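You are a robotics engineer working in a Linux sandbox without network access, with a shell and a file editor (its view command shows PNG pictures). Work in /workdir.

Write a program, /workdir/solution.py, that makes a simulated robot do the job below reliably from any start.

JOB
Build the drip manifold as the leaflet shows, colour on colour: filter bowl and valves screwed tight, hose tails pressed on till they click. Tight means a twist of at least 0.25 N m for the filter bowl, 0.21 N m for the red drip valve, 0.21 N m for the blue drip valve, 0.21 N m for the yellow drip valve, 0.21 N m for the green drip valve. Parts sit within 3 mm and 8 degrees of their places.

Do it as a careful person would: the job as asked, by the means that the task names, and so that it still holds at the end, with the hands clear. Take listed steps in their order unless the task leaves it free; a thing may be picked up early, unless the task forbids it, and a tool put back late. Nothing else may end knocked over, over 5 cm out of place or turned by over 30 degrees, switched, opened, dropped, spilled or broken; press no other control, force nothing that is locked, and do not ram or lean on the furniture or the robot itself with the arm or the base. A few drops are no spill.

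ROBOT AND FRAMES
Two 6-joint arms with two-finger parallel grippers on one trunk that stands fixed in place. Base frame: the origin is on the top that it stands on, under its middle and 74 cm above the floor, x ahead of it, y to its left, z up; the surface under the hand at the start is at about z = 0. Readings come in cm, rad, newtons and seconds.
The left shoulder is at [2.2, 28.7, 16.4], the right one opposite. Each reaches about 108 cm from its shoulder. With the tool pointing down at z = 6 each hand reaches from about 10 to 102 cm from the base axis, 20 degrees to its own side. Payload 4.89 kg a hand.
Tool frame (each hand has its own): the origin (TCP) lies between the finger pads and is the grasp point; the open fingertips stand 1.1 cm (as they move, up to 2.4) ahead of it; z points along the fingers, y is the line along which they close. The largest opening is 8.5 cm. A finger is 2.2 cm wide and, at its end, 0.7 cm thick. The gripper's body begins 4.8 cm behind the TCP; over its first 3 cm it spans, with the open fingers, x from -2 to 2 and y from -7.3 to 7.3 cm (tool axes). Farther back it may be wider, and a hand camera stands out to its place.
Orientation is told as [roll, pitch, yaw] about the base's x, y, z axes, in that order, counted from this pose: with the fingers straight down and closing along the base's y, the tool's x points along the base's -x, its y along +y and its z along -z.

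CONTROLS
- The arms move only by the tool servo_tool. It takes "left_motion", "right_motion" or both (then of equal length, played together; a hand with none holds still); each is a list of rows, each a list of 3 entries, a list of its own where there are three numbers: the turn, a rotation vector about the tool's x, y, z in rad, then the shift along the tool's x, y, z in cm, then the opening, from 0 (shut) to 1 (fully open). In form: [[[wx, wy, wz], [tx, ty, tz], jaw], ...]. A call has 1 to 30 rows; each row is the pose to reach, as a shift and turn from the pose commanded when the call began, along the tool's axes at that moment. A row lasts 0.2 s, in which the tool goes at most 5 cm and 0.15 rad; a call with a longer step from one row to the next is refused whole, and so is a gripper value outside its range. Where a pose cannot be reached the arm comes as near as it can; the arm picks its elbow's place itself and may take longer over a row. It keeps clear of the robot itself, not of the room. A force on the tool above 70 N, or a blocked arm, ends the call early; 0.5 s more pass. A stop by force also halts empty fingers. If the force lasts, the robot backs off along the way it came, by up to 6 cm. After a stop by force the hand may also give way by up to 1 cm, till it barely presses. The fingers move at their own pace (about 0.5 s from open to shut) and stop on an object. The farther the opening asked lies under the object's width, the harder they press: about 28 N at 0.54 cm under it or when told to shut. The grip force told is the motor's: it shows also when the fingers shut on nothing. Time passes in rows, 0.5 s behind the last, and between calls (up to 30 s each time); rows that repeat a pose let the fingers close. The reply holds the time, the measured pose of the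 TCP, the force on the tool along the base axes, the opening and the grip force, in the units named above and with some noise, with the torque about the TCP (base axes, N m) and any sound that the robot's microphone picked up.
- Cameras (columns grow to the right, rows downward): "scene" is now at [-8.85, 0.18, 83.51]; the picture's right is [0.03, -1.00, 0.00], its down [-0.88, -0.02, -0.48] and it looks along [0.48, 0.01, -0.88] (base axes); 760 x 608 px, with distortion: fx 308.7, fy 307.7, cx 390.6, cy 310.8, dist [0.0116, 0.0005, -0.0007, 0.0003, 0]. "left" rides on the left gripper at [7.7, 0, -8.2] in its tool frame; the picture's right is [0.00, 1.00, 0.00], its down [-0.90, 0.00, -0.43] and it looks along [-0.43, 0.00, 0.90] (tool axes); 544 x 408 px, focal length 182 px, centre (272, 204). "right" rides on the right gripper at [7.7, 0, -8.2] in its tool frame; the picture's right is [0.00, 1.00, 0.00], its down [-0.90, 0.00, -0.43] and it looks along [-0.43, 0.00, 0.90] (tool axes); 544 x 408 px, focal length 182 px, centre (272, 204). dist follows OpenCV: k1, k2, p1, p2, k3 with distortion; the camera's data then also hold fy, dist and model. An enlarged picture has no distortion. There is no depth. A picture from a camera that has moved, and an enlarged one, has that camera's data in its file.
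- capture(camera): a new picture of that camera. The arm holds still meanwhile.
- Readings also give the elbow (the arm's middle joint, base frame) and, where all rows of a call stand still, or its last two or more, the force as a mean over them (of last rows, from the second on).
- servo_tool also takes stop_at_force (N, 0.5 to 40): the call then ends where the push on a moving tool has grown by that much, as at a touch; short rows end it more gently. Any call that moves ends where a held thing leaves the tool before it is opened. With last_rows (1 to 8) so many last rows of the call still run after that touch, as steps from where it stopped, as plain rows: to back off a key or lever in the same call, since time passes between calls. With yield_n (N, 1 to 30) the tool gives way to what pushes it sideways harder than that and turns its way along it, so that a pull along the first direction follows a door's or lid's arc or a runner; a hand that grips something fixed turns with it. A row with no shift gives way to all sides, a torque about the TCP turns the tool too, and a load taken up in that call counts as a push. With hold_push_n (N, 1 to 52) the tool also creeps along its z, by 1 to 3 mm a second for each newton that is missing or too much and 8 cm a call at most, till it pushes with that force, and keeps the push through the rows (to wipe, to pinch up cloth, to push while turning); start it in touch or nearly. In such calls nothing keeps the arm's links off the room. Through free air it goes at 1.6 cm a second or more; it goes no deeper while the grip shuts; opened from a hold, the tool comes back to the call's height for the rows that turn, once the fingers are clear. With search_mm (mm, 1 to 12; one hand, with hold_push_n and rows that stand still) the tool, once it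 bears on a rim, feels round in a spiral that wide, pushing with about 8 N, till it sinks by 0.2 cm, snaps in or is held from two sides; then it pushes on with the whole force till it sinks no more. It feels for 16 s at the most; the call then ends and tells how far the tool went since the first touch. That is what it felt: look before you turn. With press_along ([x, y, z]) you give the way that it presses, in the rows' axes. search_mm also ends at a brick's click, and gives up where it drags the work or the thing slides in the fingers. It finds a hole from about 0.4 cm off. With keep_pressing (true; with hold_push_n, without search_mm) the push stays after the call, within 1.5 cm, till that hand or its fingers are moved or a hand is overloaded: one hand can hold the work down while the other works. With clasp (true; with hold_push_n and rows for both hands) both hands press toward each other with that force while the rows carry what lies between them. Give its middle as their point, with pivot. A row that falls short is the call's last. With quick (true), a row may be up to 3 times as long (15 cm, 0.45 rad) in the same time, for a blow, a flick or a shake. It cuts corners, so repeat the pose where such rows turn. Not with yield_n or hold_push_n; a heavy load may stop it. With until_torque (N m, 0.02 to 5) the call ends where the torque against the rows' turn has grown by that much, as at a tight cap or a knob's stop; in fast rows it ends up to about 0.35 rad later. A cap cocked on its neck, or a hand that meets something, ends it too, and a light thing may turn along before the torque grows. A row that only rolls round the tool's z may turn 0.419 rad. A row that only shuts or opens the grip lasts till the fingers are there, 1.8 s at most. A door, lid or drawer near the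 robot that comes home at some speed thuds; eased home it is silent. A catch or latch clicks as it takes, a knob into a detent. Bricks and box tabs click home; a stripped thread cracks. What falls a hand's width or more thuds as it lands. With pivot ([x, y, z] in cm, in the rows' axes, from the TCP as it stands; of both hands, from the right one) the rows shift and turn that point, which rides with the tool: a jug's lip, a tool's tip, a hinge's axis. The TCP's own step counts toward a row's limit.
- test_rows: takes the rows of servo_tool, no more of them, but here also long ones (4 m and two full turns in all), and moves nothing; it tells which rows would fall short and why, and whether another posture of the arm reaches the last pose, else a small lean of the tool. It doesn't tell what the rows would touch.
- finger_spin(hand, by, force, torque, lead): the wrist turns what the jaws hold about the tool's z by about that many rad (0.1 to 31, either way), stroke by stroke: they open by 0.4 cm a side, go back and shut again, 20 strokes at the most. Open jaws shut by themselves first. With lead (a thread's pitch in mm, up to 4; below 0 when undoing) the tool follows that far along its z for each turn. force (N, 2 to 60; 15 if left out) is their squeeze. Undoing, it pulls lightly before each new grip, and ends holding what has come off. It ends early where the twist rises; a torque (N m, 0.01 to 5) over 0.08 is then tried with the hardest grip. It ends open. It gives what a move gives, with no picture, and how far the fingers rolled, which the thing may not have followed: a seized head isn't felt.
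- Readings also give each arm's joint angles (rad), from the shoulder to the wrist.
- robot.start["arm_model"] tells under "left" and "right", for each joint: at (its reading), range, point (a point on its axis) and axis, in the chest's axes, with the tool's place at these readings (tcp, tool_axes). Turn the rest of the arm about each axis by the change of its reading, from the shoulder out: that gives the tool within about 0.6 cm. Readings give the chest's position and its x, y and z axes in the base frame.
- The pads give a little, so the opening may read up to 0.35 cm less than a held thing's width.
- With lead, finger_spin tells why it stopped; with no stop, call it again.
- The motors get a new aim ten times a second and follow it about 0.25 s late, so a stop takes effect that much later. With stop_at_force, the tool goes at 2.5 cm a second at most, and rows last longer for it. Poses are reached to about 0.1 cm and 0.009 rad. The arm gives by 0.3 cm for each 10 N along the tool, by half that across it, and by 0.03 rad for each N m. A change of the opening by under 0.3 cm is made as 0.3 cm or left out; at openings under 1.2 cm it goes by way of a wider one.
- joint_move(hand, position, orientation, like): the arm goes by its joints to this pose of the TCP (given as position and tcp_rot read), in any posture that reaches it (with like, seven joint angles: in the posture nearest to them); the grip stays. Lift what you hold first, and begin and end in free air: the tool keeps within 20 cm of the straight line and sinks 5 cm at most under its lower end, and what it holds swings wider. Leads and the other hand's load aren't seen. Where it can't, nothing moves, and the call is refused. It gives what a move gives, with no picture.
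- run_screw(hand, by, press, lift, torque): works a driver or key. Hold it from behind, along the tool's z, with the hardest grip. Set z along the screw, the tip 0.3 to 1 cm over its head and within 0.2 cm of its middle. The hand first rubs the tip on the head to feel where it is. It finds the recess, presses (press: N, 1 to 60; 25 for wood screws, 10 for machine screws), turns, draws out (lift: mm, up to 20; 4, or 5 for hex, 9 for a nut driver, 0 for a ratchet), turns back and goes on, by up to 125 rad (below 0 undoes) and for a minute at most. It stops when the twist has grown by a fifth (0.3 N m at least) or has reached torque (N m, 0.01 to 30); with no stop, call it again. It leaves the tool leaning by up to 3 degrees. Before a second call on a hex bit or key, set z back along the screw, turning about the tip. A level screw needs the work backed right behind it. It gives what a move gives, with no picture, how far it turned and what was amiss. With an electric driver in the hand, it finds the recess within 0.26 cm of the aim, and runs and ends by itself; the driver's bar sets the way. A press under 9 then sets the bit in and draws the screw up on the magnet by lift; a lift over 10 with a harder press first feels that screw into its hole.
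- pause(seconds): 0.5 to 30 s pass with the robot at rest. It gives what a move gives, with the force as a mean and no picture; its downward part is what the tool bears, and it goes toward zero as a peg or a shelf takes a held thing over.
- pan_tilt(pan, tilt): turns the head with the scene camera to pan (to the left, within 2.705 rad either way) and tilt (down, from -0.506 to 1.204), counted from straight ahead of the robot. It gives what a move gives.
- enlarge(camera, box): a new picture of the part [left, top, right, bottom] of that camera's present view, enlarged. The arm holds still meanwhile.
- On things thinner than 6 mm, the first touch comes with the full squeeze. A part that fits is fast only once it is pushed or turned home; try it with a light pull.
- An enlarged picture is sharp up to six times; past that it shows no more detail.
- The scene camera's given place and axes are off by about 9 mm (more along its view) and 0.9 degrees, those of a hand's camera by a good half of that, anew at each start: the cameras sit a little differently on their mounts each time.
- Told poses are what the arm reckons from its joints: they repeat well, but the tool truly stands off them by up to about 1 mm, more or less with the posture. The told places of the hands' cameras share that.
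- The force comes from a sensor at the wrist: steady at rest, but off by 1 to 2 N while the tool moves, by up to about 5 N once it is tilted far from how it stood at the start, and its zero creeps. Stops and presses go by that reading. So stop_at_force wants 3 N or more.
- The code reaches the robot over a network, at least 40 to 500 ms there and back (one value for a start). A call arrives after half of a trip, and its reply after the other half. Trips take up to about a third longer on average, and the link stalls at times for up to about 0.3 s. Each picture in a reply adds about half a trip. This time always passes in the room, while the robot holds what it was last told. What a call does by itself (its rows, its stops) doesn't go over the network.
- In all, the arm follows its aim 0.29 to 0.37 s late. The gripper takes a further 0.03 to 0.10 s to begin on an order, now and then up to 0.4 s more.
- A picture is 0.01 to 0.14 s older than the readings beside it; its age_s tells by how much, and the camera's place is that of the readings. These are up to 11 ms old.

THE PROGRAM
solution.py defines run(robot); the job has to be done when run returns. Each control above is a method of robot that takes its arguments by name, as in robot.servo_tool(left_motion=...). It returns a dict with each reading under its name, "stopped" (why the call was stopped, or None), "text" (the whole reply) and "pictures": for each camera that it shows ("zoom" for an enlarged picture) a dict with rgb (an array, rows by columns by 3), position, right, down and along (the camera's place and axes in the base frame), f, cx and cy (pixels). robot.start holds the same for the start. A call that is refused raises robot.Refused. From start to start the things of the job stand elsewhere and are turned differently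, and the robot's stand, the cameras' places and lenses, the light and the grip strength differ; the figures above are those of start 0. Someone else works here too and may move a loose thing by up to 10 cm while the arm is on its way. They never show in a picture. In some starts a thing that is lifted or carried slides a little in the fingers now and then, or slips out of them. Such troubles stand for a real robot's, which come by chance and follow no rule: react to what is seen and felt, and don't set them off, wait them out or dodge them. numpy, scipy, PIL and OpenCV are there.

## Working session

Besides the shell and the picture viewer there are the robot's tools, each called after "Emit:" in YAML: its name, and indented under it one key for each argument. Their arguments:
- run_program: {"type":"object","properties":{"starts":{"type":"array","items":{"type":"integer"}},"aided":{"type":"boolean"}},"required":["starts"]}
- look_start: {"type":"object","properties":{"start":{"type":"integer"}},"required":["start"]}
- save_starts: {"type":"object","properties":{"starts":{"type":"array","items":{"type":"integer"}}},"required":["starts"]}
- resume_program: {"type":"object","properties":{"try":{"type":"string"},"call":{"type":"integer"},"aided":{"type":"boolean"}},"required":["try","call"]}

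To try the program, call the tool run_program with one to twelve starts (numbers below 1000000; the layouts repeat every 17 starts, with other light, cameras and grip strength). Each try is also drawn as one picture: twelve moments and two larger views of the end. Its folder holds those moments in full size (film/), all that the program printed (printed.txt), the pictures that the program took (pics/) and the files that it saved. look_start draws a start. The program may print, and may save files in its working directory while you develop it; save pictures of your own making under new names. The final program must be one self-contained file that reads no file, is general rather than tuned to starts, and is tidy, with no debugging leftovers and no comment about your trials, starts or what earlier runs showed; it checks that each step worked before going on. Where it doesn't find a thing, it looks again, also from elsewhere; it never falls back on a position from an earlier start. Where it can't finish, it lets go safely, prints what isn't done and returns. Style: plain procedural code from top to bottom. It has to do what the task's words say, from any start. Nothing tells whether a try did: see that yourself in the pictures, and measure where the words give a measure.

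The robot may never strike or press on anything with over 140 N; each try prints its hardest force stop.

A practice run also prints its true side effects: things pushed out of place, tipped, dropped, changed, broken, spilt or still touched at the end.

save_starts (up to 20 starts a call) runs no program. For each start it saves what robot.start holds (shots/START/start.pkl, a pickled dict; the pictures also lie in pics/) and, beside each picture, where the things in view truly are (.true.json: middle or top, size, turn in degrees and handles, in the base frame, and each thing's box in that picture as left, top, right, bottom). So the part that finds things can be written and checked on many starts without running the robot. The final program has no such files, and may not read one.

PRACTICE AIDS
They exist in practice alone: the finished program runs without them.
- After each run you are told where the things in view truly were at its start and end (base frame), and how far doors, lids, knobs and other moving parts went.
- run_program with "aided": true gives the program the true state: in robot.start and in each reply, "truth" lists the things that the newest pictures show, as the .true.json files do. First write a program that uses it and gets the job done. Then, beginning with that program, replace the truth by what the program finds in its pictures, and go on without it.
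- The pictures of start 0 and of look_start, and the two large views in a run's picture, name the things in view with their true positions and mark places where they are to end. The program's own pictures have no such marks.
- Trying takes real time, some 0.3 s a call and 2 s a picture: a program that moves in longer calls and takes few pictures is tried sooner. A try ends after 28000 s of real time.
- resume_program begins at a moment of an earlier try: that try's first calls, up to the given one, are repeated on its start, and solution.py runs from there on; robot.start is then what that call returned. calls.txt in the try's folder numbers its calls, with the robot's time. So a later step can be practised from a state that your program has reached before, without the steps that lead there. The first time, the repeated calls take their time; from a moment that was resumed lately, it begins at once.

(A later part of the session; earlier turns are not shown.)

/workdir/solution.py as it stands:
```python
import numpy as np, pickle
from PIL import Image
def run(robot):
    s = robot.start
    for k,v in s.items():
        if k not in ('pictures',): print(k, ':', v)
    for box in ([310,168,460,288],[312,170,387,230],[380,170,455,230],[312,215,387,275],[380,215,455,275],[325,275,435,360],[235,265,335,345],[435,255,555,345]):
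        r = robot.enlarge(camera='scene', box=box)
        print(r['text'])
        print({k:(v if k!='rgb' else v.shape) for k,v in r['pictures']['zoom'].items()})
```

View /workdir/pics/ov0.png

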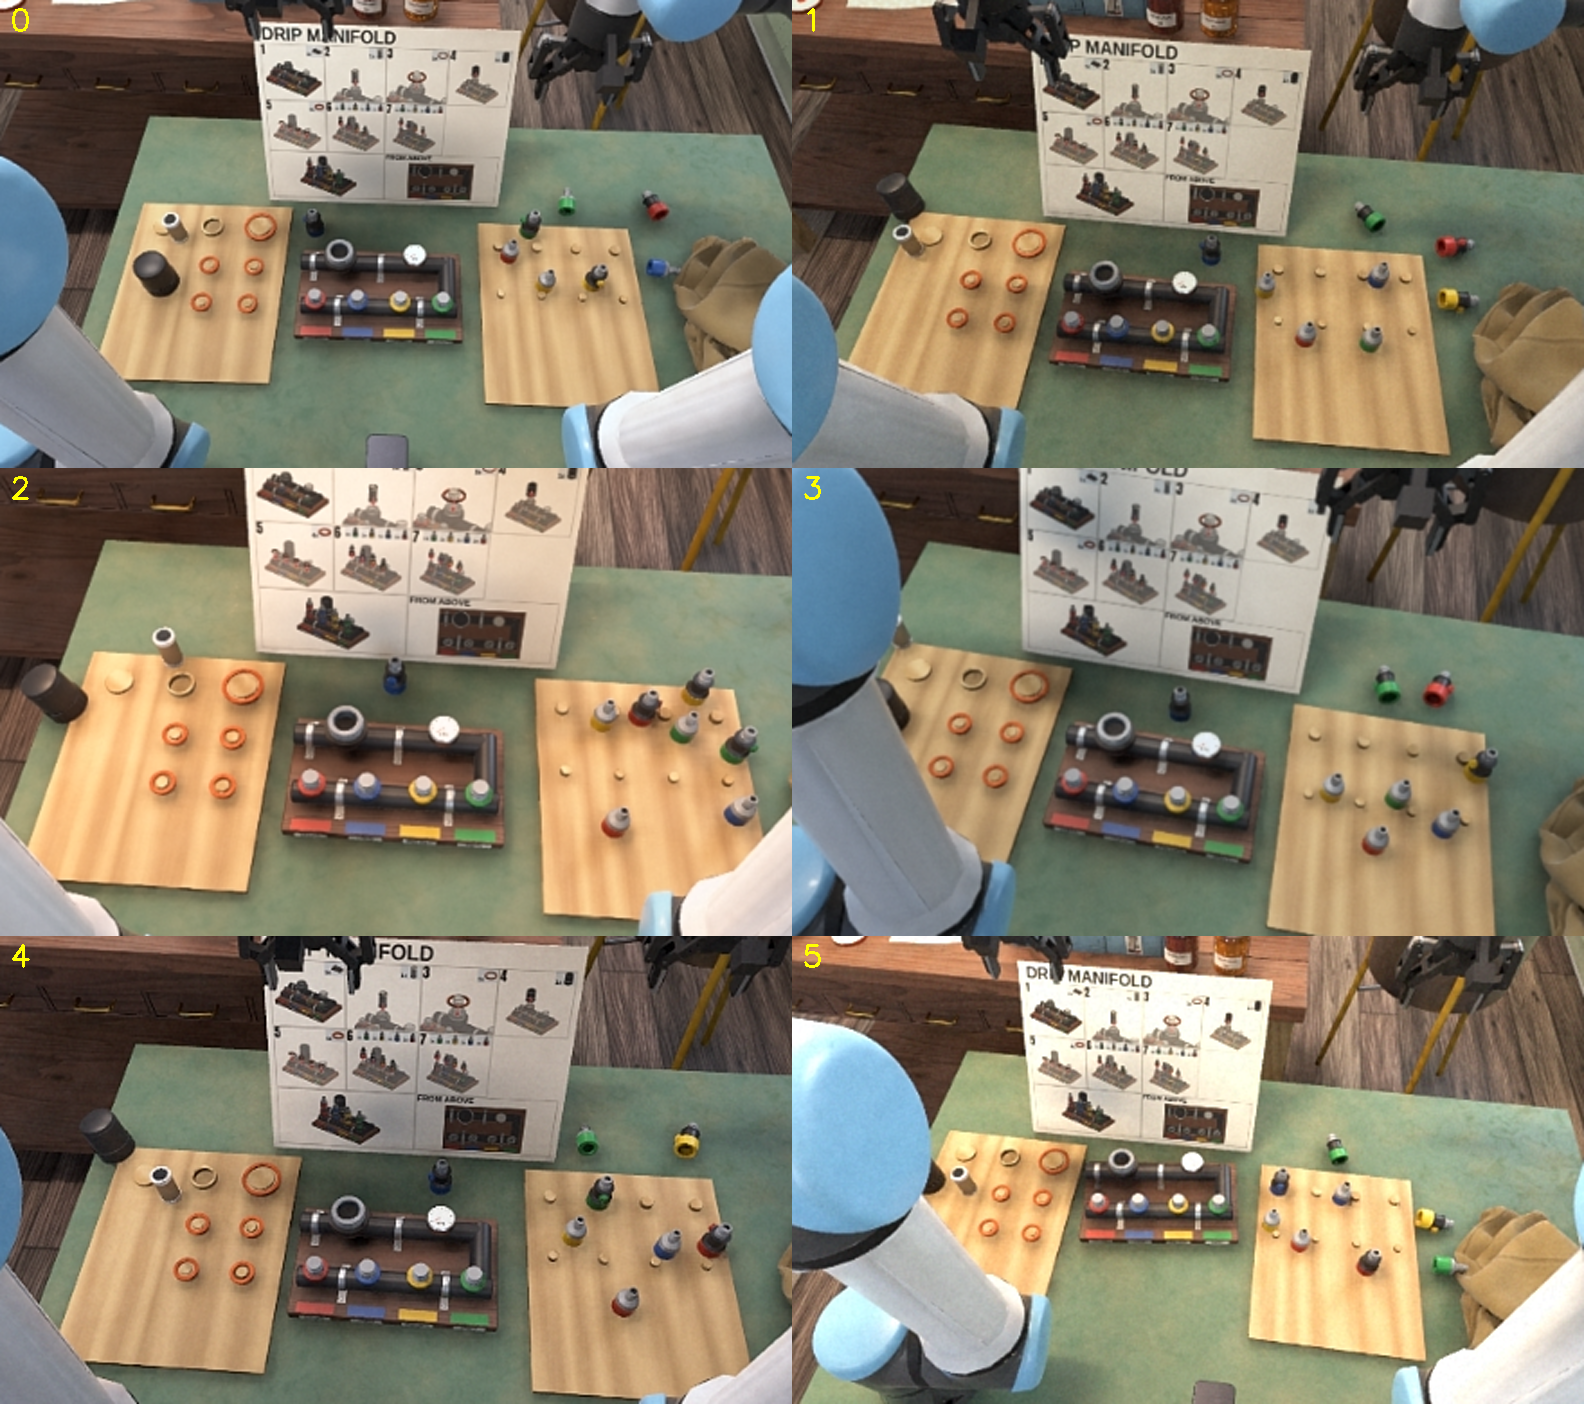

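View /workdir/pics/ov1.png

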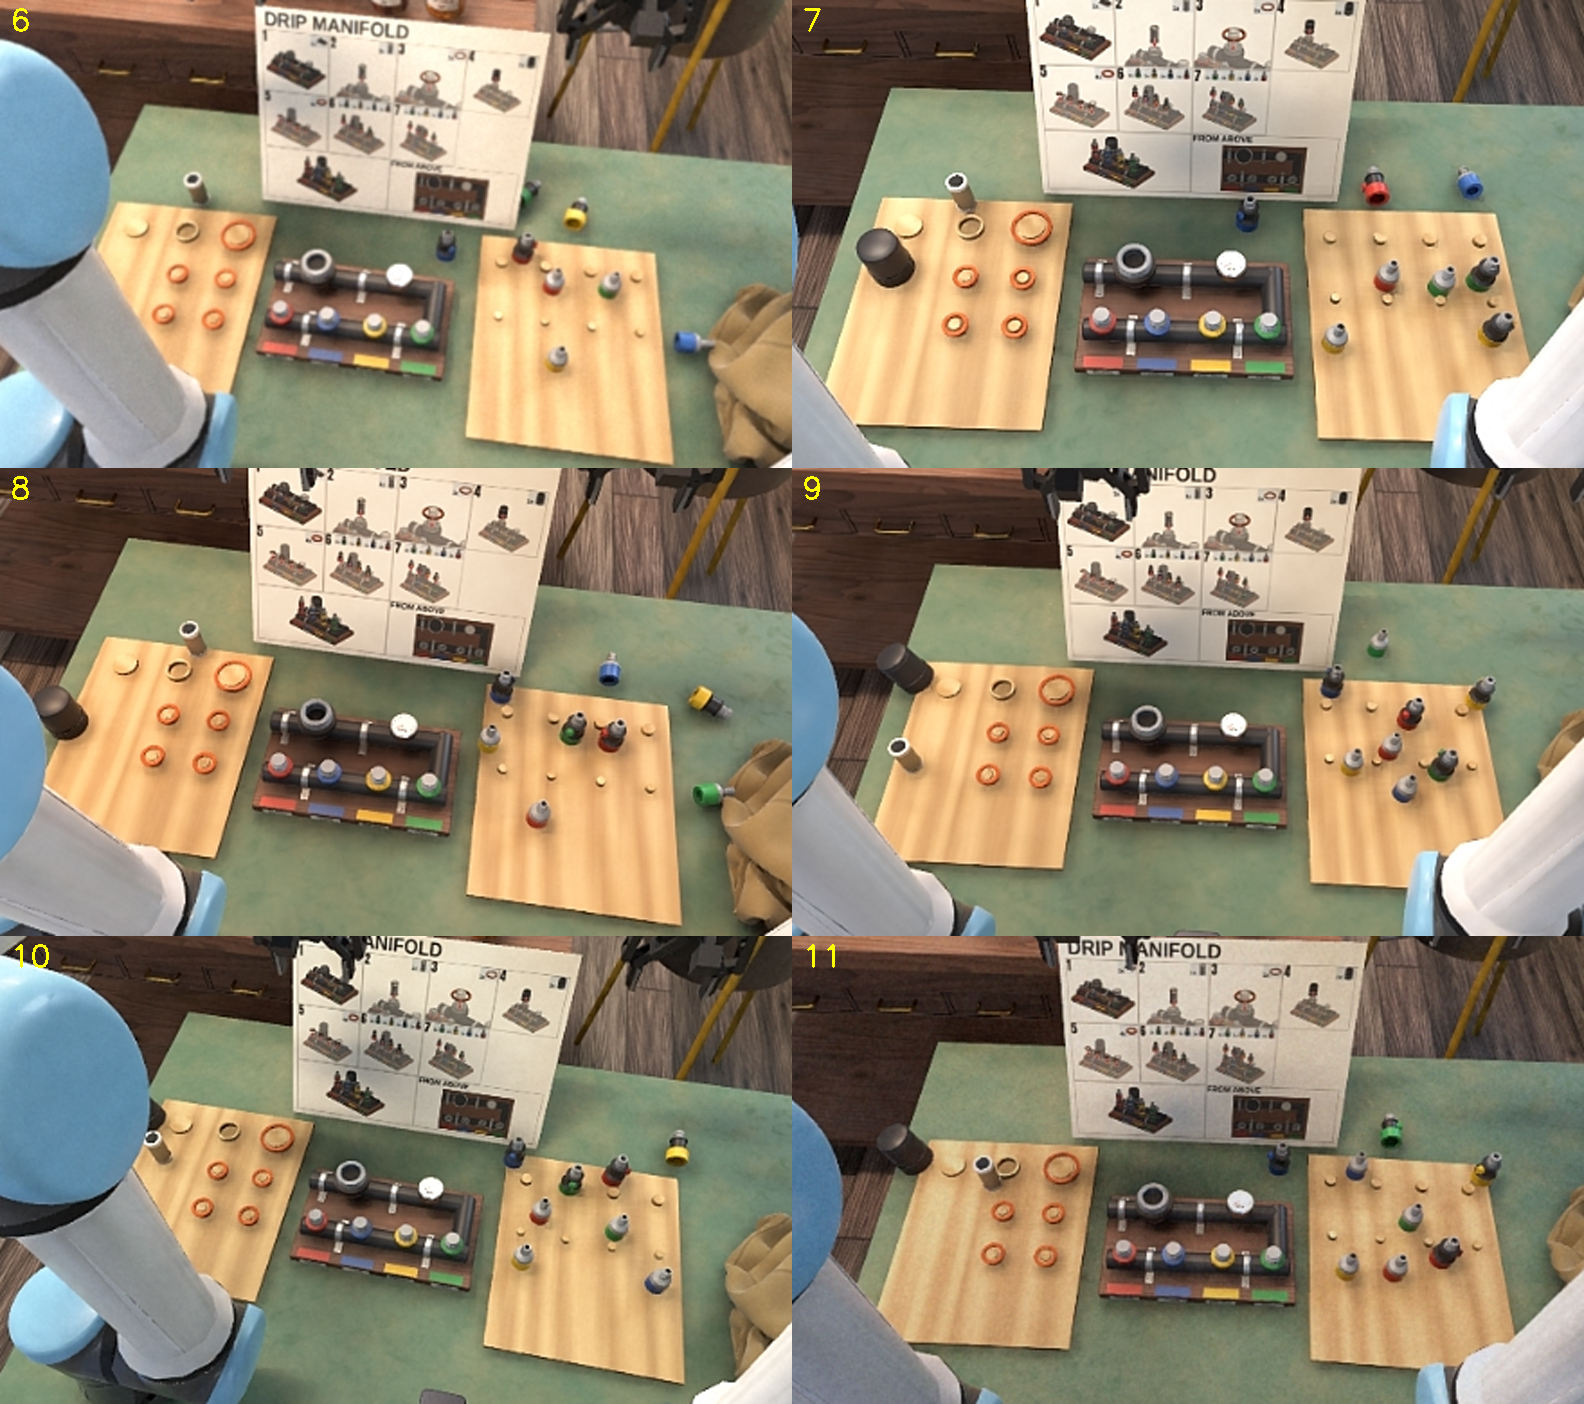

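View /workdir/pics/ov2.png

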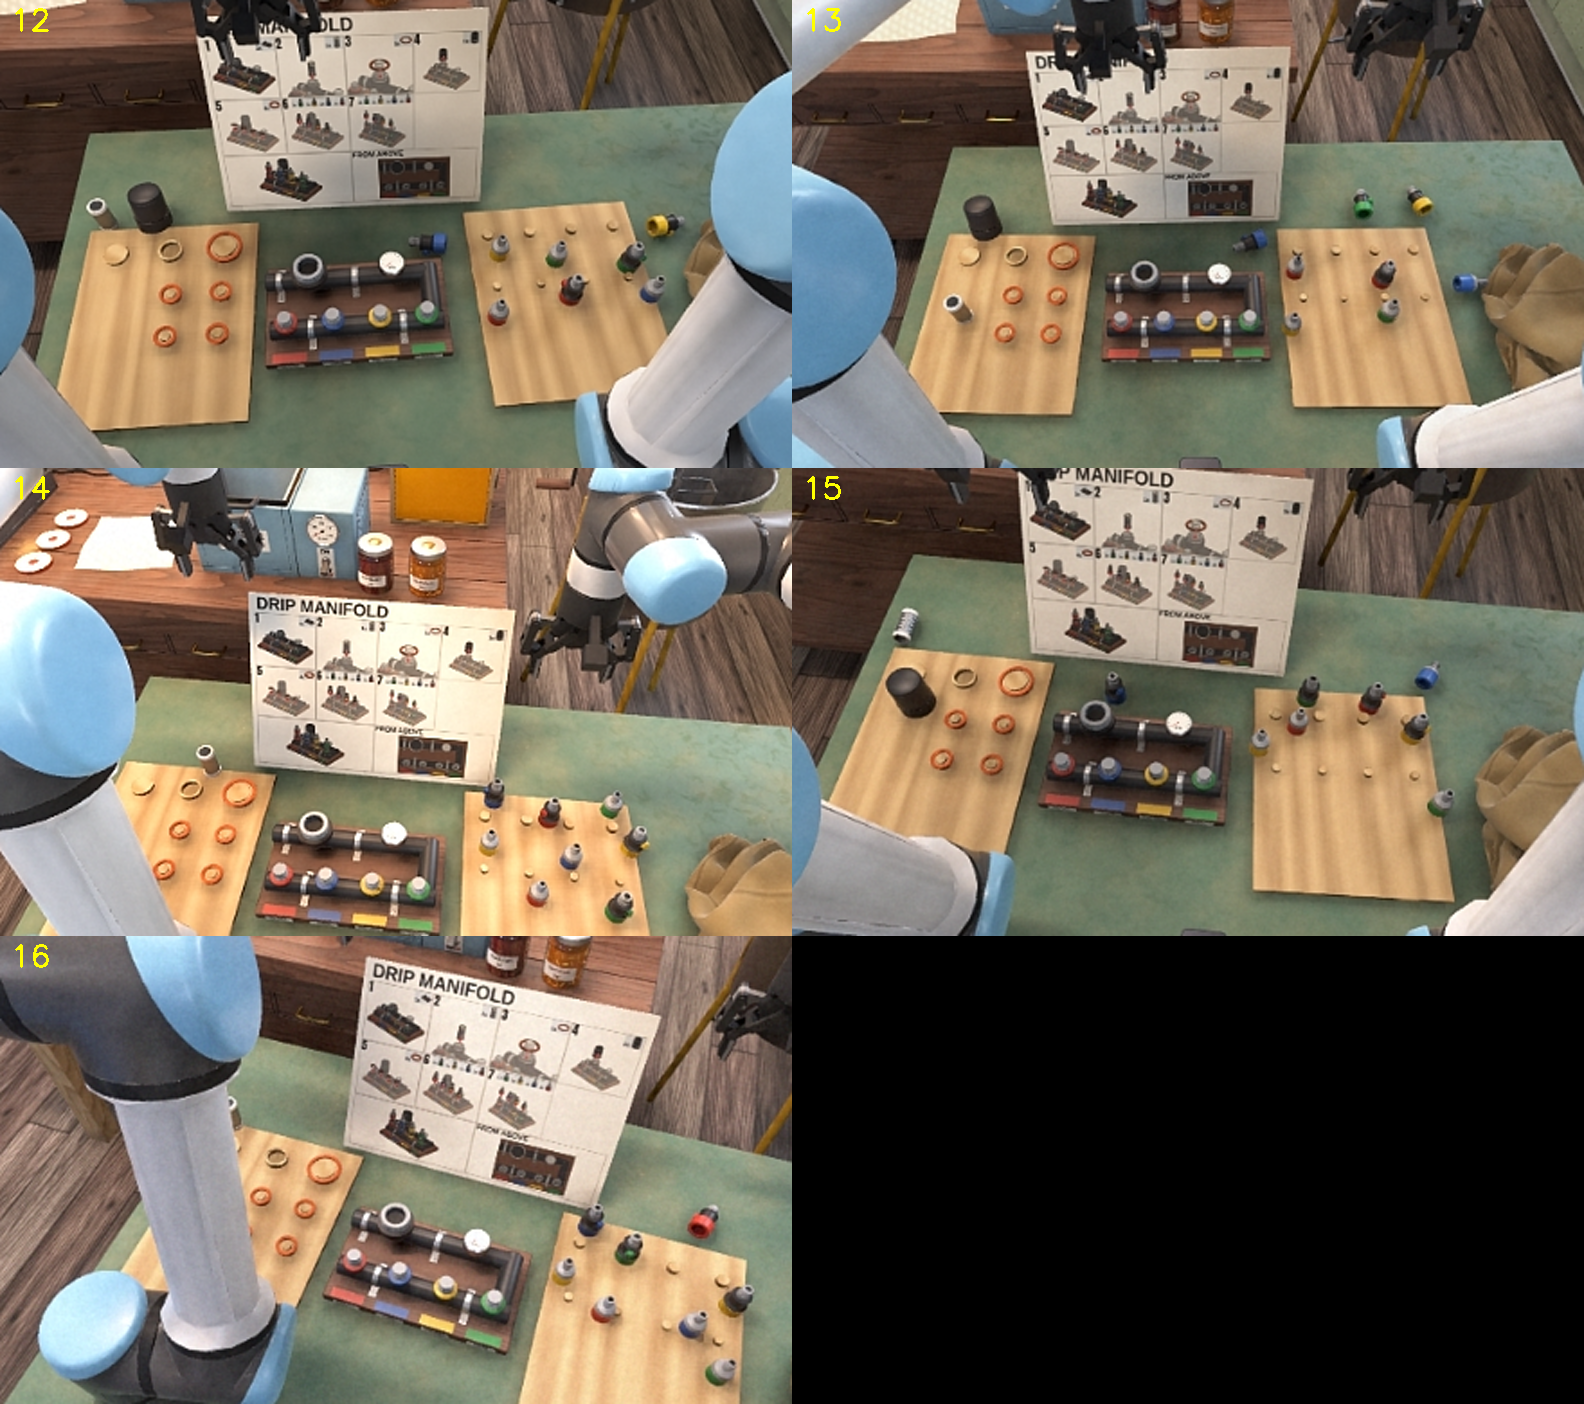

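```bash
mkdir -p /workdir/dev && cd /workdir && cat > dev/base.py <<'EOF'
import numpy as np, pickle, time, cv2
from scipy.spatial.transform import Rotation as Rot
np.set_printoptions(precision=3, suppress=True, linewidth=200)
DOWN = np.diag([-1.0, 1.0, -1.0])
S = {'last': None, 'jaw': {'left': 1.0, 'right': 1.0}, 'pics': []}
def rz(a): return Rot.from_rotvec([0, 0, a]).as_matrix()
def ry(a): return Rot.from_rotvec([0, a, 0]).as_matrix()
def rx(a): return Rot.from_rotvec([a, 0, 0]).as_matrix()
def pose(h, r=None):
    r = r or S['last']
    return np.array(r[h + '_position'], float), Rot.from_euler('xyz', r[h + '_tcp_rot']).as_matrix() @ DOWN
def brief(h, r=None, tag=''):
    r = r or S['last']
    extra = [l for l in r['text'].split('\n') if not l.startswith(('left_', 'right_', 'chest', 'head', 'time_s'))]
    print(tag, 't', r['time_s'], h, r[h + '_position'], r[h + '_tcp_rot'], 'F', r[h + '_force'], 'T', r[h + '_torque'], 'gap', r[h + '_finger_gap'], r[h + '_finger_force'], 'stop', r['stopped'], extra)
def servo(robot, h, rows, **kw):
    r = robot.servo_tool(**{h + '_motion': [[list(map(float, w)), list(map(float, t)), float(j)] for w, t, j in rows]}, **kw)
    S['last'] = r
    S['jaw'][h] = rows[-1][2]
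    return r
def move(robot, h, p, R=None, jaw=None, step=4.0, ang=0.14, **kw):
    p = np.array(p, float)
    jaw = S['jaw'][h] if jaw is None else jaw
    while True:
        p0, R0 = pose(h)
        if R is None: R = R0
        w = Rot.from_matrix(R0.T @ R).as_rotvec(); t = R0.T @ (p - p0)
        n = int(max(1, np.ceil(np.linalg.norm(w) / ang), np.ceil(np.linalg.norm(t) / step)))
        r = servo(robot, h, [(w * k / n, t * k / n, jaw) for k in range(1, min(n, 30) + 1)], **kw)
        if n <= 30 or r['stopped']: return r
def grip(robot, h, cm):
    return servo(robot, h, [([0, 0, 0], [0, 0, 0], min(1, cm / 8.5))])
def shot(robot, cam, box=None, tag=''):
    r = robot.capture(camera=cam) if box is None else robot.enlarge(camera=cam, box=[float(b) for b in box])
    pic = dict(r['pictures'][cam if box is None else 'zoom'])
    pic['cam'] = cam; pic['tag'] = tag; pic['box'] = box
    pic['tool'] = {h: pose(h) for h in ('left', 'right')}
    pic['gap'] = {h: S['last'][h + '_finger_gap'] for h in ('left', 'right')}
    pic['truth'] = r.get('truth')
    S['pics'].append(pic)
    return pic
CAM_P = np.array([7.67, 0, -8.12]); CAM_R = np.array([[0, 1, 0], [-0.9025, 0, -0.4307], [-0.4307, 0, 0.9025]]).T
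def look_from(target, dist, yaw, elev):
    """tool pose so that the camera's axis hits the target; elev = angle of view from vertical"""
    R = rz(yaw) @ ry(-(elev - 0.4453)) @ DOWN
    c = np.array(target) - R @ CAM_R[:, 2] * dist
    return c - R @ CAM_P, R
def zoom_at(robot, h, X, half, tag=''):
    p, R = pose(h)
    q = (R @ CAM_R).T @ (np.array(X) - p - R @ CAM_P)
    u, v = 272 + 181.6 * q[0] / q[2], 204 + 181.6 * q[1] / q[2]
    s = max(34, 181.6 * half / q[2])
    u = np.clip(u, s * 4 / 3, 544 - s * 4 / 3); v = np.clip(v, s, 408 - s)
    return shot(robot, h, [u - s * 4 / 3, v - s, u + s * 4 / 3, v + s], tag)
def dump():
    pickle.dump(S['pics'], open('pics.pkl', 'wb'))
EOF
cat > dev/e1.py <<'EOF'
def run(robot):
    S['last'] = robot.start
    t0=time.time()
    r = move(robot,'left',[35,45,30],DOWN); brief('left'); print(r.keys(), list(r['pictures'].keys()), time.time()-t0)
    print(r['text'])
    for h in ['right','left']:
        for (x,y,z,yaw,tilt) in [(36,2,16,0,0),(32,7,16,1.5,0),(32,-3,16,-1.5,0),(26,4,16,2.6*(1 if h=='right' else -1),0),(38,2,24,0,0)]:
            r=move(robot,h,[x,y,z],rz(yaw)@ry(tilt)@DOWN); brief(h); print(r[h+'_joint angles'], time.time()-t0)
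            shot(robot,h,tag='cal')
            print(time.time()-t0)
            pic=shot(robot,h,[100,0,444,230],tag='cal'); print(pic['rgb'].shape, pic['f'])
        if h=='right':
            for name,X in [('valve',(35.7,-33.9,3.8)),('tail',(35.1,-25.7,3.4))]:
                p,R=look_from(X,20,0,1.0)
                move(robot,h,p+[0,0,10],R); move(robot,h,p+[0,0,3],R); brief(h)
                zoom_at(robot,h,X,3.5,name)
            for name,X in [('valve',(52.6,-47.5,1.4)),('tail',(52.8,-31.7,1.4))]:
                move(robot,h,np.array(X)+[5,0,18],DOWN); move(robot,h,np.array(X)+[5,0,7],DOWN); brief(h)
                zoom_at(robot,h,X,3.5,name)
                shot(robot,h)
            for g in (5.5,3.2,0):
                grip(robot,h,g); brief(h); shot(robot,h)
            move(robot,h,[35,-45,30],DOWN)
    for b in ([300,250,500,300],[300,250,350,400]):
        pic=shot(robot,'scene',b); print(pic['rgb'].shape,pic['f'])
    dump()
EOF
cat dev/base.py dev/e1.py > solution.py
```

```text
(no output)
```

Emit:
run_program:
  starts: [0]
  aided: true

```text
start 0: the program ran to its end; ended at 70 s after 54 calls; force stops 0; side effects: none; picture: runs/003_start0/film.png
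truly, at the start (base frame, cm): manifold board middle [32.3, 2.0, 4.0], turned -90.0 degrees; filter seal middle [44.8, 23.5, 1.9], turned -90.0 degrees; filter screen middle [42.7, 37.3, 3.7], turned 103.0 degrees; valve washer middle [36.8, 31.0, 1.9], turned -90.0 degrees; valve washer middle [36.8, 23.5, 1.9], turned -90.0 degrees; valve washer middle [29.8, 31.0, 1.9], turned -90.0 degrees; valve washer middle [29.8, 23.5, 1.9], turned -90.0 degrees; filter bowl middle [33.6, 38.4, 4.3], turned -16.0 degrees; red drip valve middle [52.6, -47.5, 1.4], turned 114.0 degrees; red hose tail middle [40.7, -20.1, 3.4], turned 106.0 degrees; blue drip valve middle [45.6, 14.1, 2.9], turned 167.0 degrees; blue hose tail middle [38.8, -46.7, 1.5], turned -9.0 degrees; yellow drip valve middle [35.7, -33.9, 3.8], turned -76.0 degrees; yellow hose tail middle [35.1, -25.7, 3.4], turned 65.0 degrees; green drip valve middle [46.0, -24.0, 3.8], turned 160.0 degrees; green hose tail middle [52.8, -31.7, 1.4], turned -99.0 degrees
truly, at the end (base frame, cm): manifold board middle [32.3, 2.0, 4.0], turned -90.0 degrees; filter seal middle [44.8, 23.5, 1.9], turned -90.0 degrees; filter screen middle [42.7, 37.3, 3.7], turned 103.0 degrees; valve washer middle [36.8, 31.0, 1.9], turned -90.0 degrees; valve washer middle [36.8, 23.5, 1.9], turned -90.0 degrees; valve washer middle [29.8, 31.0, 1.9], turned -90.0 degrees; valve washer middle [29.8, 23.5, 1.9], turned -90.0 degrees; filter bowl middle [33.6, 38.4, 4.3], turned -16.0 degrees; red drip valve middle [52.6, -47.5, 1.4], turned 114.0 degrees; red hose tail middle [40.7, -20.1, 3.4], turned 106.0 degrees; blue drip valve middle [45.6, 14.1, 2.9], turned 167.0 degrees; blue hose tail middle [38.8, -46.7, 1.5], turned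 -9.0 degrees; yellow drip valve middle [35.7, -33.9, 3.8], turned -76.0 degrees; yellow hose tail middle [35.1, -25.7, 3.4], turned 65.0 degrees; green drip valve middle [46.0, -24.0, 3.8], turned 160.0 degrees; green hose tail middle [52.8, -31.7, 1.4], turned -99.0 degrees
a turn about the tool's z of: [2.793, -3.142]"]
 t 35.5 right [57.63, -47.53, 8.42] [-0.002, -0.002, -0.002] F [0.2, -0.3, 0.3] T [0.06, 0.02, 0.01] gap 8.51 0.0 stop None ["right joints allow a turn about the tool's z of: [3.316, -2.618]"]
 t 39.5 right [57.79, -31.69, 8.36] [-0.002, 0.002, -0.002] F [0.0, 0.1, 0.4] T [0.01, 0.0, 0.01] gap 8.51 0.0 stop None ["right joints allow a turn about the tool's z of: [2.967, -2.967]"]
 t 41.4 right [57.8, -31.68, 8.39] [-0.002, 0.0, -0.002] F [0.0, -0.1, 0.4] T [0.03, 0.0, 0.01] gap 5.53 0.0 stop None ["right joints allow a turn about the tool's z of: [2.967, -2.967]"]
 t 42.9 right [57.8, -31.68, 8.38] [-0.002, 0.0, -0.002] F [-0.1, -0.2, 0.2] T [0.05, -0.02, 0.01] gap 3.2 0.2 stop None ["right joints allow a turn about the tool's z of: [2.967, -2.967]"]
 t 44.7 right [57.8, -31.68, 8.38] [-0.002, 0.0, -0.002] F [0.1, -0.2, 0.2] T [0.04, 0.01, 0.0] gap 0.0 21.1 stop None ["right joints allow a turn about the tool's z of: [2.967, -2.967]"]
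 t 51.0 left [35.84, 2.05, 15.98] [0.005, 0.0, 0.002] F [0.2, -0.1, -0.1] T [0.01, -0.01, -0.02] gap 8.51 0.1 stop None ["left joints allow a turn about the tool's z of: [3.665, -2.269]"]
[0.658, 0.086, 0.0, 1.977, 2.059, 1.574, 0.66] 43.588977575302124
44.67020583152771
(408, 544, 3) 287.1
 t 54.7 left [32.06, 7.01, 15.99] [-0.002, 0.007, 1.496] F [0.7, -0.2, 0.1] T [0.06, 0.09, -0.01] gap 8.51 0.0 stop None ["left joints allow a turn about the tool's z of: [5.061, -0.873]"]
[0.616, -0.073, 0.0, 2.14, 2.072, 1.566, 2.112] 47.33081912994385
48.01609468460083
(408, 544, 3) 287.1
 t 60.6 left [32.0, -3.0, 15.97] [-0.003, 0.005, -1.503] F [0.4, 0.3, 0.2] T [-0.03, 0.02, 0.02] gap 8.51 0.0 stop None ["left joints allow a turn about the tool's z of: [2.269, -3.665]"]
[0.787, 0.134, 0.0, 1.922, 2.049, 1.573, -0.716] 51.470123529434204
52.588911056518555
(408, 544, 3) 287.1
 t 63.8 left [25.94, 4.03, 15.98] [0.002, 0.0, -2.6] F [0.7, -0.4, -0.2] T [0.06, 0.07, 0.02] gap 8.51 0.1 stop None ["left joints allow a turn about the tool's z of: [1.222, -4.887]"]
[0.77, -0.091, 0.0, 2.154, 2.066, 1.571, -1.831] 54.74908804893494
55.47840905189514
(408, 544, 3) 287.1
 t 69.0 left [38.06, 1.96, 23.96] [0.0, -0.002, 0.008] F [0.3, 0.2, -0.5] T [-0.01, 0.03, -0.01] gap 8.51 0.1 stop None ["left joints allow a turn about the tool's z of: [3.665, -2.269]"]
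[0.632, 0.042, 0.0, 1.806, 1.85, 1.573, 0.641] 58.84657955169678
59.92764353752136
(408, 544, 3) 287.1
(607, 760, 3) 1174.5
(607, 760, 3) 1245.3
```

```bash
cd /workdir; head -40 runs/003_start0/printed.txt | cut -c1-600; ls runs/003_start0 runs/003_start0/pics; head -12 runs/003_start0/calls.txt | cut -c1-300
cat > dev/sheet.py <<'EOF'
import numpy as np, cv2
def sheet(ims, name, cols=3, size=None, labels=None):
    out=[]
    size = size or ims[0].shape[1::-1]
    for i,im in enumerate(ims):
        im=np.ascontiguousarray(im)
        if im.ndim==2: im=cv2.cvtColor(im,cv2.COLOR_GRAY2RGB)
        im=cv2.resize(im,tuple(size),interpolation=cv2.INTER_AREA)
        cv2.putText(im,str(labels[i] if labels else i),(5,18),0,0.55,(255,0,255),2)
        out.append(im)
    while len(out)%cols: out.append(out[0]*0)
    g=np.vstack([np.hstack(out[i:i+cols]) for i in range(0,len(out),cols)])
    cv2.imwrite('/workdir/pics/'+name+'.png',g[...,::-1])
EOF
python3 -c "
import sys; sys.path.insert(0,'dev')
from sheet import *
import pickle
P=pickle.load(open('runs/003_start0/pics.pkl','rb'))
print([(i,p['tag']) for i,p in enumerate(P)])
sheet([p['rgb'] for p in P[:9]],'a')
sheet([p['rgb'] for p in P[10:19]],'b')
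"
```

```text
 t 2.8 left [34.95, 44.9, 29.97] [-0.005, -0.002, 0.002] F [0.1, -0.5, 0.4] T [0.07, -0.02, 0.02] gap 8.51 0.0 stop None ["left joints allow a turn about the tool's z of: [2.443, -3.491]"]
dict_keys(['stopped', 'text', 'time_s', 'left_position', 'left_tcp_rot', 'left_force', 'left_torque', 'left_finger_gap', 'left_finger_force', 'left_joint angles', 'left_elbow', 'right_position', 'right_tcp_rot', 'right_force', 'right_torque', 'right_finger_gap', 'right_finger_force', 'right_joint angles', 'right_elbow', "left joints allow a turn about the tool's z of", 'chest position', 'chest axes', 'head pan, tilt', 'truth', 'pictures']) [] 1.579526662826538
time_s: 2.8
left_position: [34.95, 44.9, 29.97]
left_tcp_rot: [-0.005, -0.002, 0.002]
left_force: [0.1, -0.5, 0.4]
left_torque: [0.07, -0.02, 0.02]
left_finger_gap: 8.51
left_finger_force: 0.0
left_joint angles: [-0.583, -0.581, 0.0, 2.094, 1.511, 1.566, -0.581]
left_elbow: [-13.11, 28.61, 51.9]
right_position: [50.46, -24.43, 29.04]
right_tcp_rot: [0.0, 0.0, 0.0]
right_force: [0.1, -0.1, 0.2]
right_torque: [0.02, 0.01, 0.0]
right_finger_gap: 8.51
right_finger_force: 0.1
right_joint angles: [0.093, -0.068, 0.0, 1.782, 1.714, 1.571, 0.093]
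right_elbow: [2.98, -41.6, 58.78]
left joints allow a turn about the tool's z of: [2.443, -3.491]
chest position: [-0.01, 0.01, 16.37]
chest axes: [[1.0, 0.0001, 0.0], [-0.0001, 1.0, 0.0], [0.0, 0.0, 1.0]]
head pan, tilt: [0.024, 1.066]
 t 5.4 right [35.97, 2.05, 16.05] [-0.004, -0.002, 0.0] F [-0.4, 0.1, 0.2] T [0.01, -0.05, 0.02] gap 8.51 0.2 stop None ["right joints allow a turn about the tool's z of: [2.269, -3.665]"]
[0.721, 0.162, 0.0, 1.888, 2.049, 1.574, 0.721] 3.138347625732422
4.493228197097778
(408, 544, 3) 287.1
 t 9.1 right [32.07, 6.93, 15.96] [0.0, 0.0, 1.504] F [-0.1, -0.3, 0.3] T [0.05, -0.02, -0.01] gap 8.51 0.0 stop None ["right joints allow a turn about the tool's z of: [3.665, -2.269]"]
[0.838, 0.209, 0.0, 1.833, 2.044, 1.571, -0.667] 6.930368661880493
7.900498151779175
(408, 544, 3) 287.1
 t 15.0 right [31.92, -2.96, 15.99] [0.002, 0.005, -1.505] F [-0.2, 0.4, 0.3] T [-0.05, -0.03, 0.01] gap 8.51 0.0 stop None ["right joints allow a turn about the tool's z of: [0.873, -5.236]"]
[0.693, 0.009, 0.0, 2.061, 2.075, 1.567, 2.197] 11.436538219451904
12.692087173461914
(408, 544, 3) 287.1
 t 18.0 right [29.84, -0.49, 15.96] [-0.007, 0.007, -2.302] F [-0.1, 0.4, 0.5] T [-0.04, -0.02, 0.01] gap 8.51 0.0 stop None ['right hand out of reach, approached as far as the arm can: row 7 (row 7: joint 6 at its end (1 is at the shoulder); short by 0.8 cm and 0.157 rad)', "right joints allow a turn about the tool's z of: [0.0, -6.109]"]
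[0.763, 0.031, 0.0, 2.039, 2.077, 1.564, 3.065] 14.97802186012268
15.679152727127075
(408, 544, 3) 287.1
 t 22.9 right [38.01, 2.0, 23.99] [-0.007, 0.007, 0.0] F [-0.3, -0.1, -0.1] T [0.03, -0.04, -0.01] gap 8.51 0.1 stop None ["right joints allow a turn about the tool's z of: [2.269, -3.665]"]
runs/003_start0:
calls.txt
film
film.png
pics
pics.pkl
printed.txt
solution.py

runs/003_start0/pics:
000_left.json
000_left.png
000_right.json
000_right.png
000_scene.json
000_scene.png
004_right.json
004_right.png
005_zoom.json
005_zoom.png
007_right.json
007_right.png
008_zoom.json
008_zoom.png
011_right.json
011_right.png
012_zoom.json
012_zoom.png
014_right.json
014_right.png
015_zoom.json
015_zoom.png
018_right.json
018_right.png
019_zoom.json
019_zoom.png
023_zoom.json
023_zoom.png
026_zoom.json
026_zoom.png
030_zoom.json
030_zoom.png
031_right.json
031_right.png
035_zoom.json
035_zoom.png
036_right.json
036_right.png
038_right.json
038_right.png
040_right.json
040_right.png
043_right.json
043_right.png
047_left.json
047_left.png
048_zoom.json
048_zoom.png
050_left.json
050_left.png
051_zoom.json
051_zoom.png
054_left.json
054_left.png
055_zoom.json
055_zoom.png
057_left.json
057_left.png
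058_zoom.json
058_zoom.png
061_left.json
061_left.png
062_zoom.json
062_zoom.png
063_zoom.json
063_zoom.png
064_zoom.json
064_zoom.png
1 2.8 s servo_tool
2 5.4 s servo_tool
3 5.6 s capture
4 6.0 s enlarge
5 9.1 s servo_tool
6 9.4 s capture
7 9.7 s enlarge
8 15.0 s servo_tool
9 15.2 s capture
10 15.6 s enlarge
11 18.0 s servo_tool
12 18.2 s capture
[(0, 'cal'), (1, 'cal'), (2, 'cal'), (3, 'cal'), (4, 'cal'), (5, 'cal'), (6, 'cal'), (7, 'cal'), (8, 'cal'), (9, 'cal'), (10, 'valve'), (11, 'tail'), (12, 'valve'), (13, ''), (14, 'tail'), (15, ''), (16, ''), (17, ''), (18, ''), (19, 'cal'), (20, 'cal'), (21, 'cal'), (22, 'cal'), (23, 'cal'), (24, 'cal'), (25, 'cal'), (26, 'cal'), (27, 'cal'), (28, 'cal'), (29, ''), (30, '')]
```

View /workdir/pics/a.png

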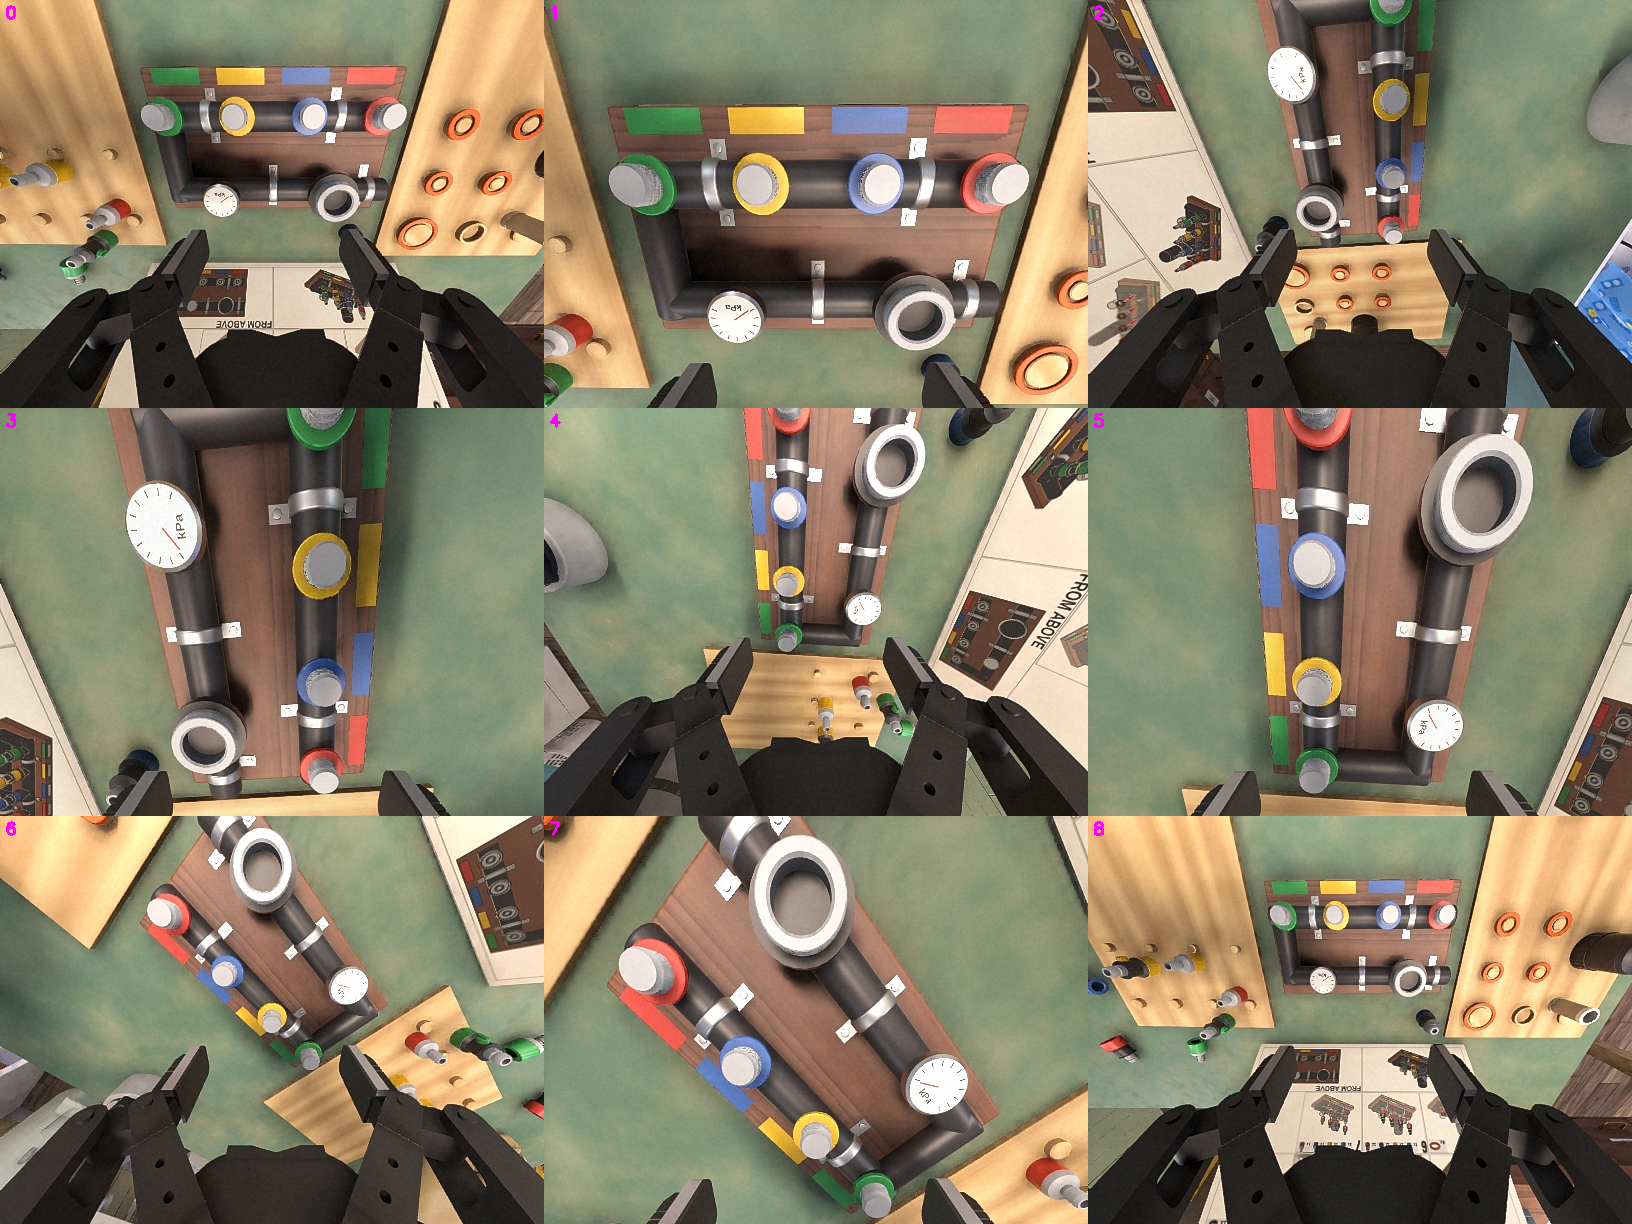

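View /workdir/pics/b.png

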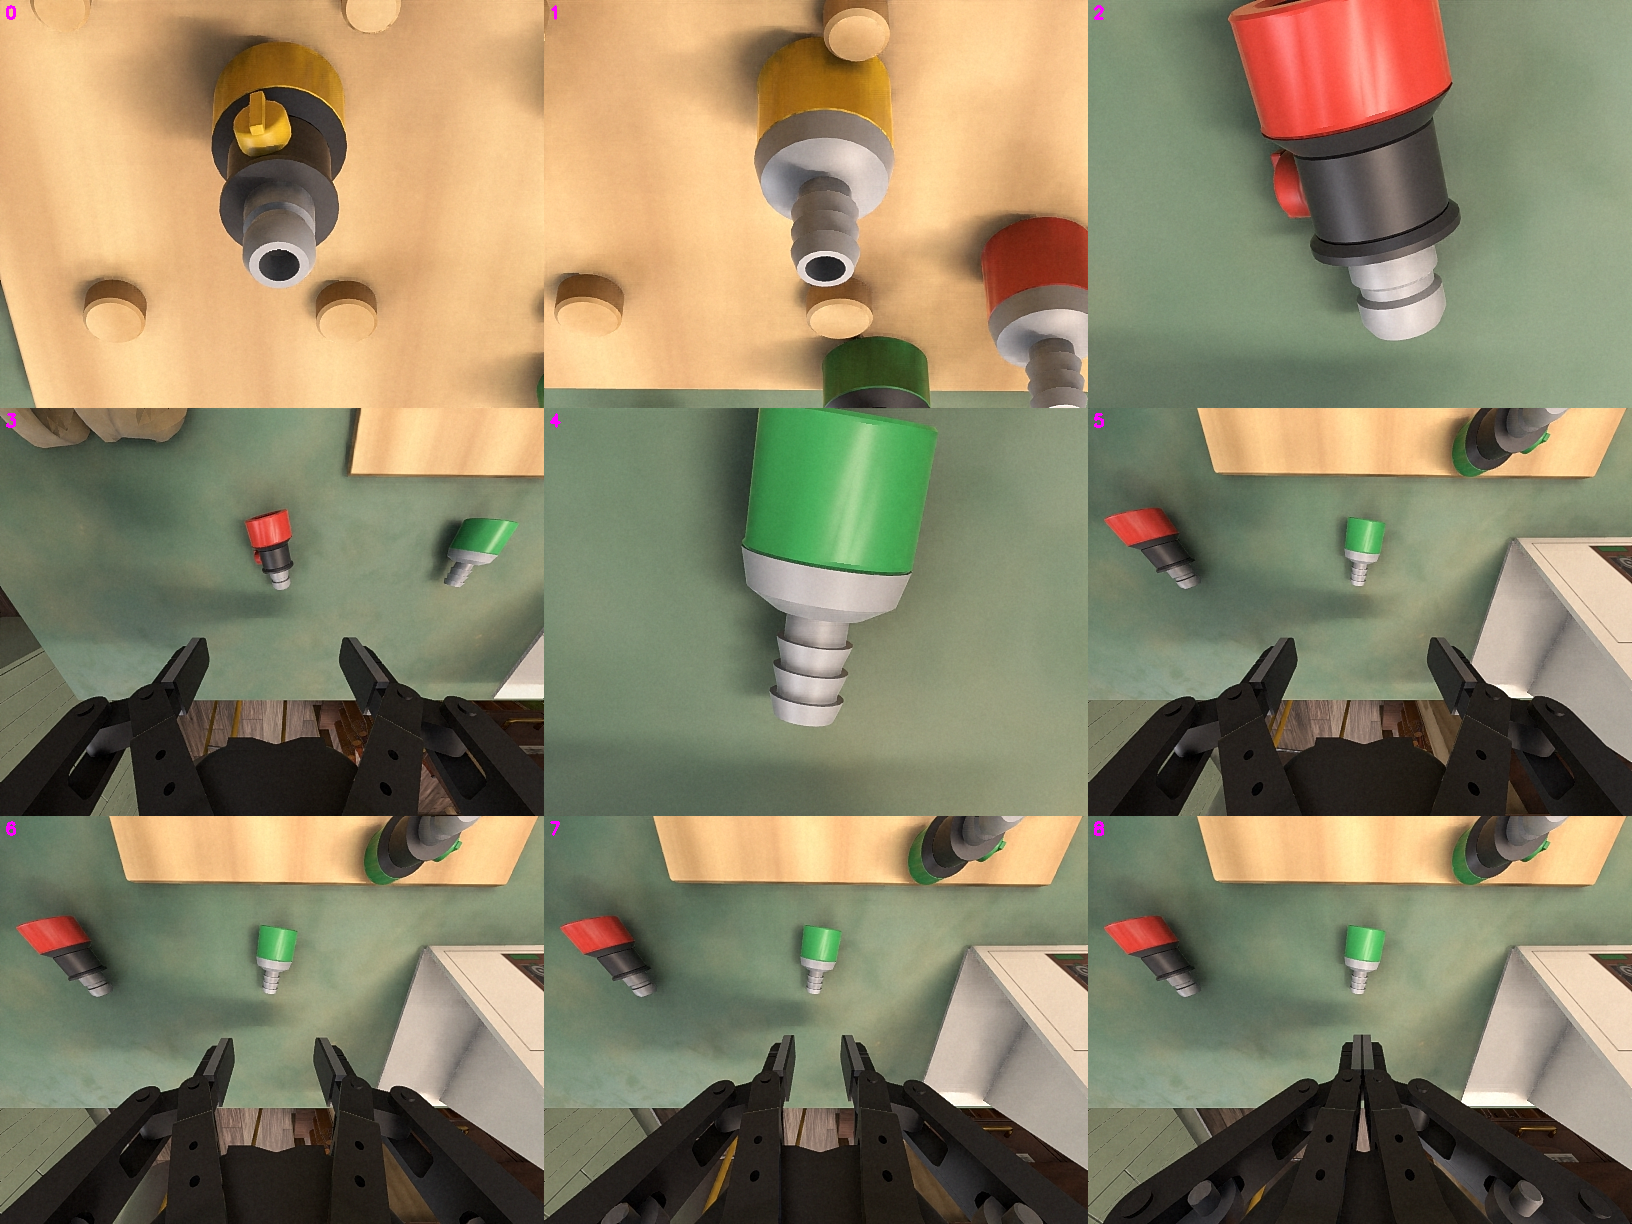

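```bash
cd /workdir && cat > dev/e2.py <<'EOF'
def run(robot):
    S['last'] = robot.start
    t0=time.time(); print(t0)
    T={t['name']:t for t in robot.start['truth']}
    B=np.array(T['manifold board']['centre']); B[2]=0
    def orbit(h,name,X,half,views,dist=20):
        X=np.array(X,float)
        for yaw,el in views:
            p,R=look_from(X,dist,yaw,el)
            p[2]=max(p[2],12.5)
            move(robot,h,p,R)
            zoom_at(robot,h,X,half,name)
    move(robot,'right',[40,-40,30],DOWN)
    move(robot,'left',[40,40,32],DOWN)
    h='left'
    if abs(B[1]-2)<1:
        orbit(h,'screen',T['filter screen']['centre'],4,[(0,0.0),(0,1.0),(1.2,1.0)])
        orbit(h,'bowl',T['filter bowl']['centre'],5,[(1.2,1.1),(0,0.0),(-2.5,1.0)])
        orbit(h,'washer',[29.8,23.5,1.9],2.5,[(-2.5,1.0),(-1.2,0.0),(0,0.8)],18)
        orbit(h,'seal',T['filter seal']['centre'],3.5,[(0,0.0),(1.2,1.0)],18)
        orbit(h,'head',B+[4.5,6.5,6.5],4,[(1.2,1.2),(0,0.0),(-1.3,1.2)],18)
        orbit(h,'port',B+[-3.3,9.7,5.5],3,[(-1.3,1.3),(-1.0,0.0),(-0.3,1.1)],17)
    else:
        orbit(h,'screen',T['filter screen']['centre'],4,[(0,0.0),(0,0.8),(1.2,0.6)])
    move(robot,'left',B+[4,0,18],DOWN)
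    for h in ['left','right']:
        for (x,y,z,yaw) in [(4,0,16,0),(0,5,18,1.5),(0,-5,18,-1.5)]:
            move(robot,h,B+[x,y,z],rz(yaw)@DOWN)
            shot(robot,h,[100,0,444,230],tag='cal')
        if h=='left': move(robot,h,[35,50,30],DOWN)
    if abs(B[1]-2)<1:
        orbit(h,'yellow drip valve',T['yellow drip valve']['centre'],4,[(-1.3,1.1),(0,0.0),(1.5,1.1)])
        orbit(h,'yellow hose tail',T['yellow hose tail']['centre'],4,[(0.8,1.1),(0,0.0),(-1.3,1.1)])
        orbit(h,'green hose tail',T['green hose tail']['centre'],4,[(-1.3,0.6),(0,0.0),(0,0.9)])
        orbit(h,'red drip valve',T['red drip valve']['centre'],4,[(0,0.9),(0,0.0),(1.5,0.7)])
    move(robot,h,[35,-45,30],DOWN)
    shot(robot,'scene',[315,260,445,364],'cal')
    shot(robot,'scene')
    dump()
    print(time.time(), time.time()-t0)
EOF
cat dev/base.py dev/e2.py > solution.py
```

```text
(no output)
```

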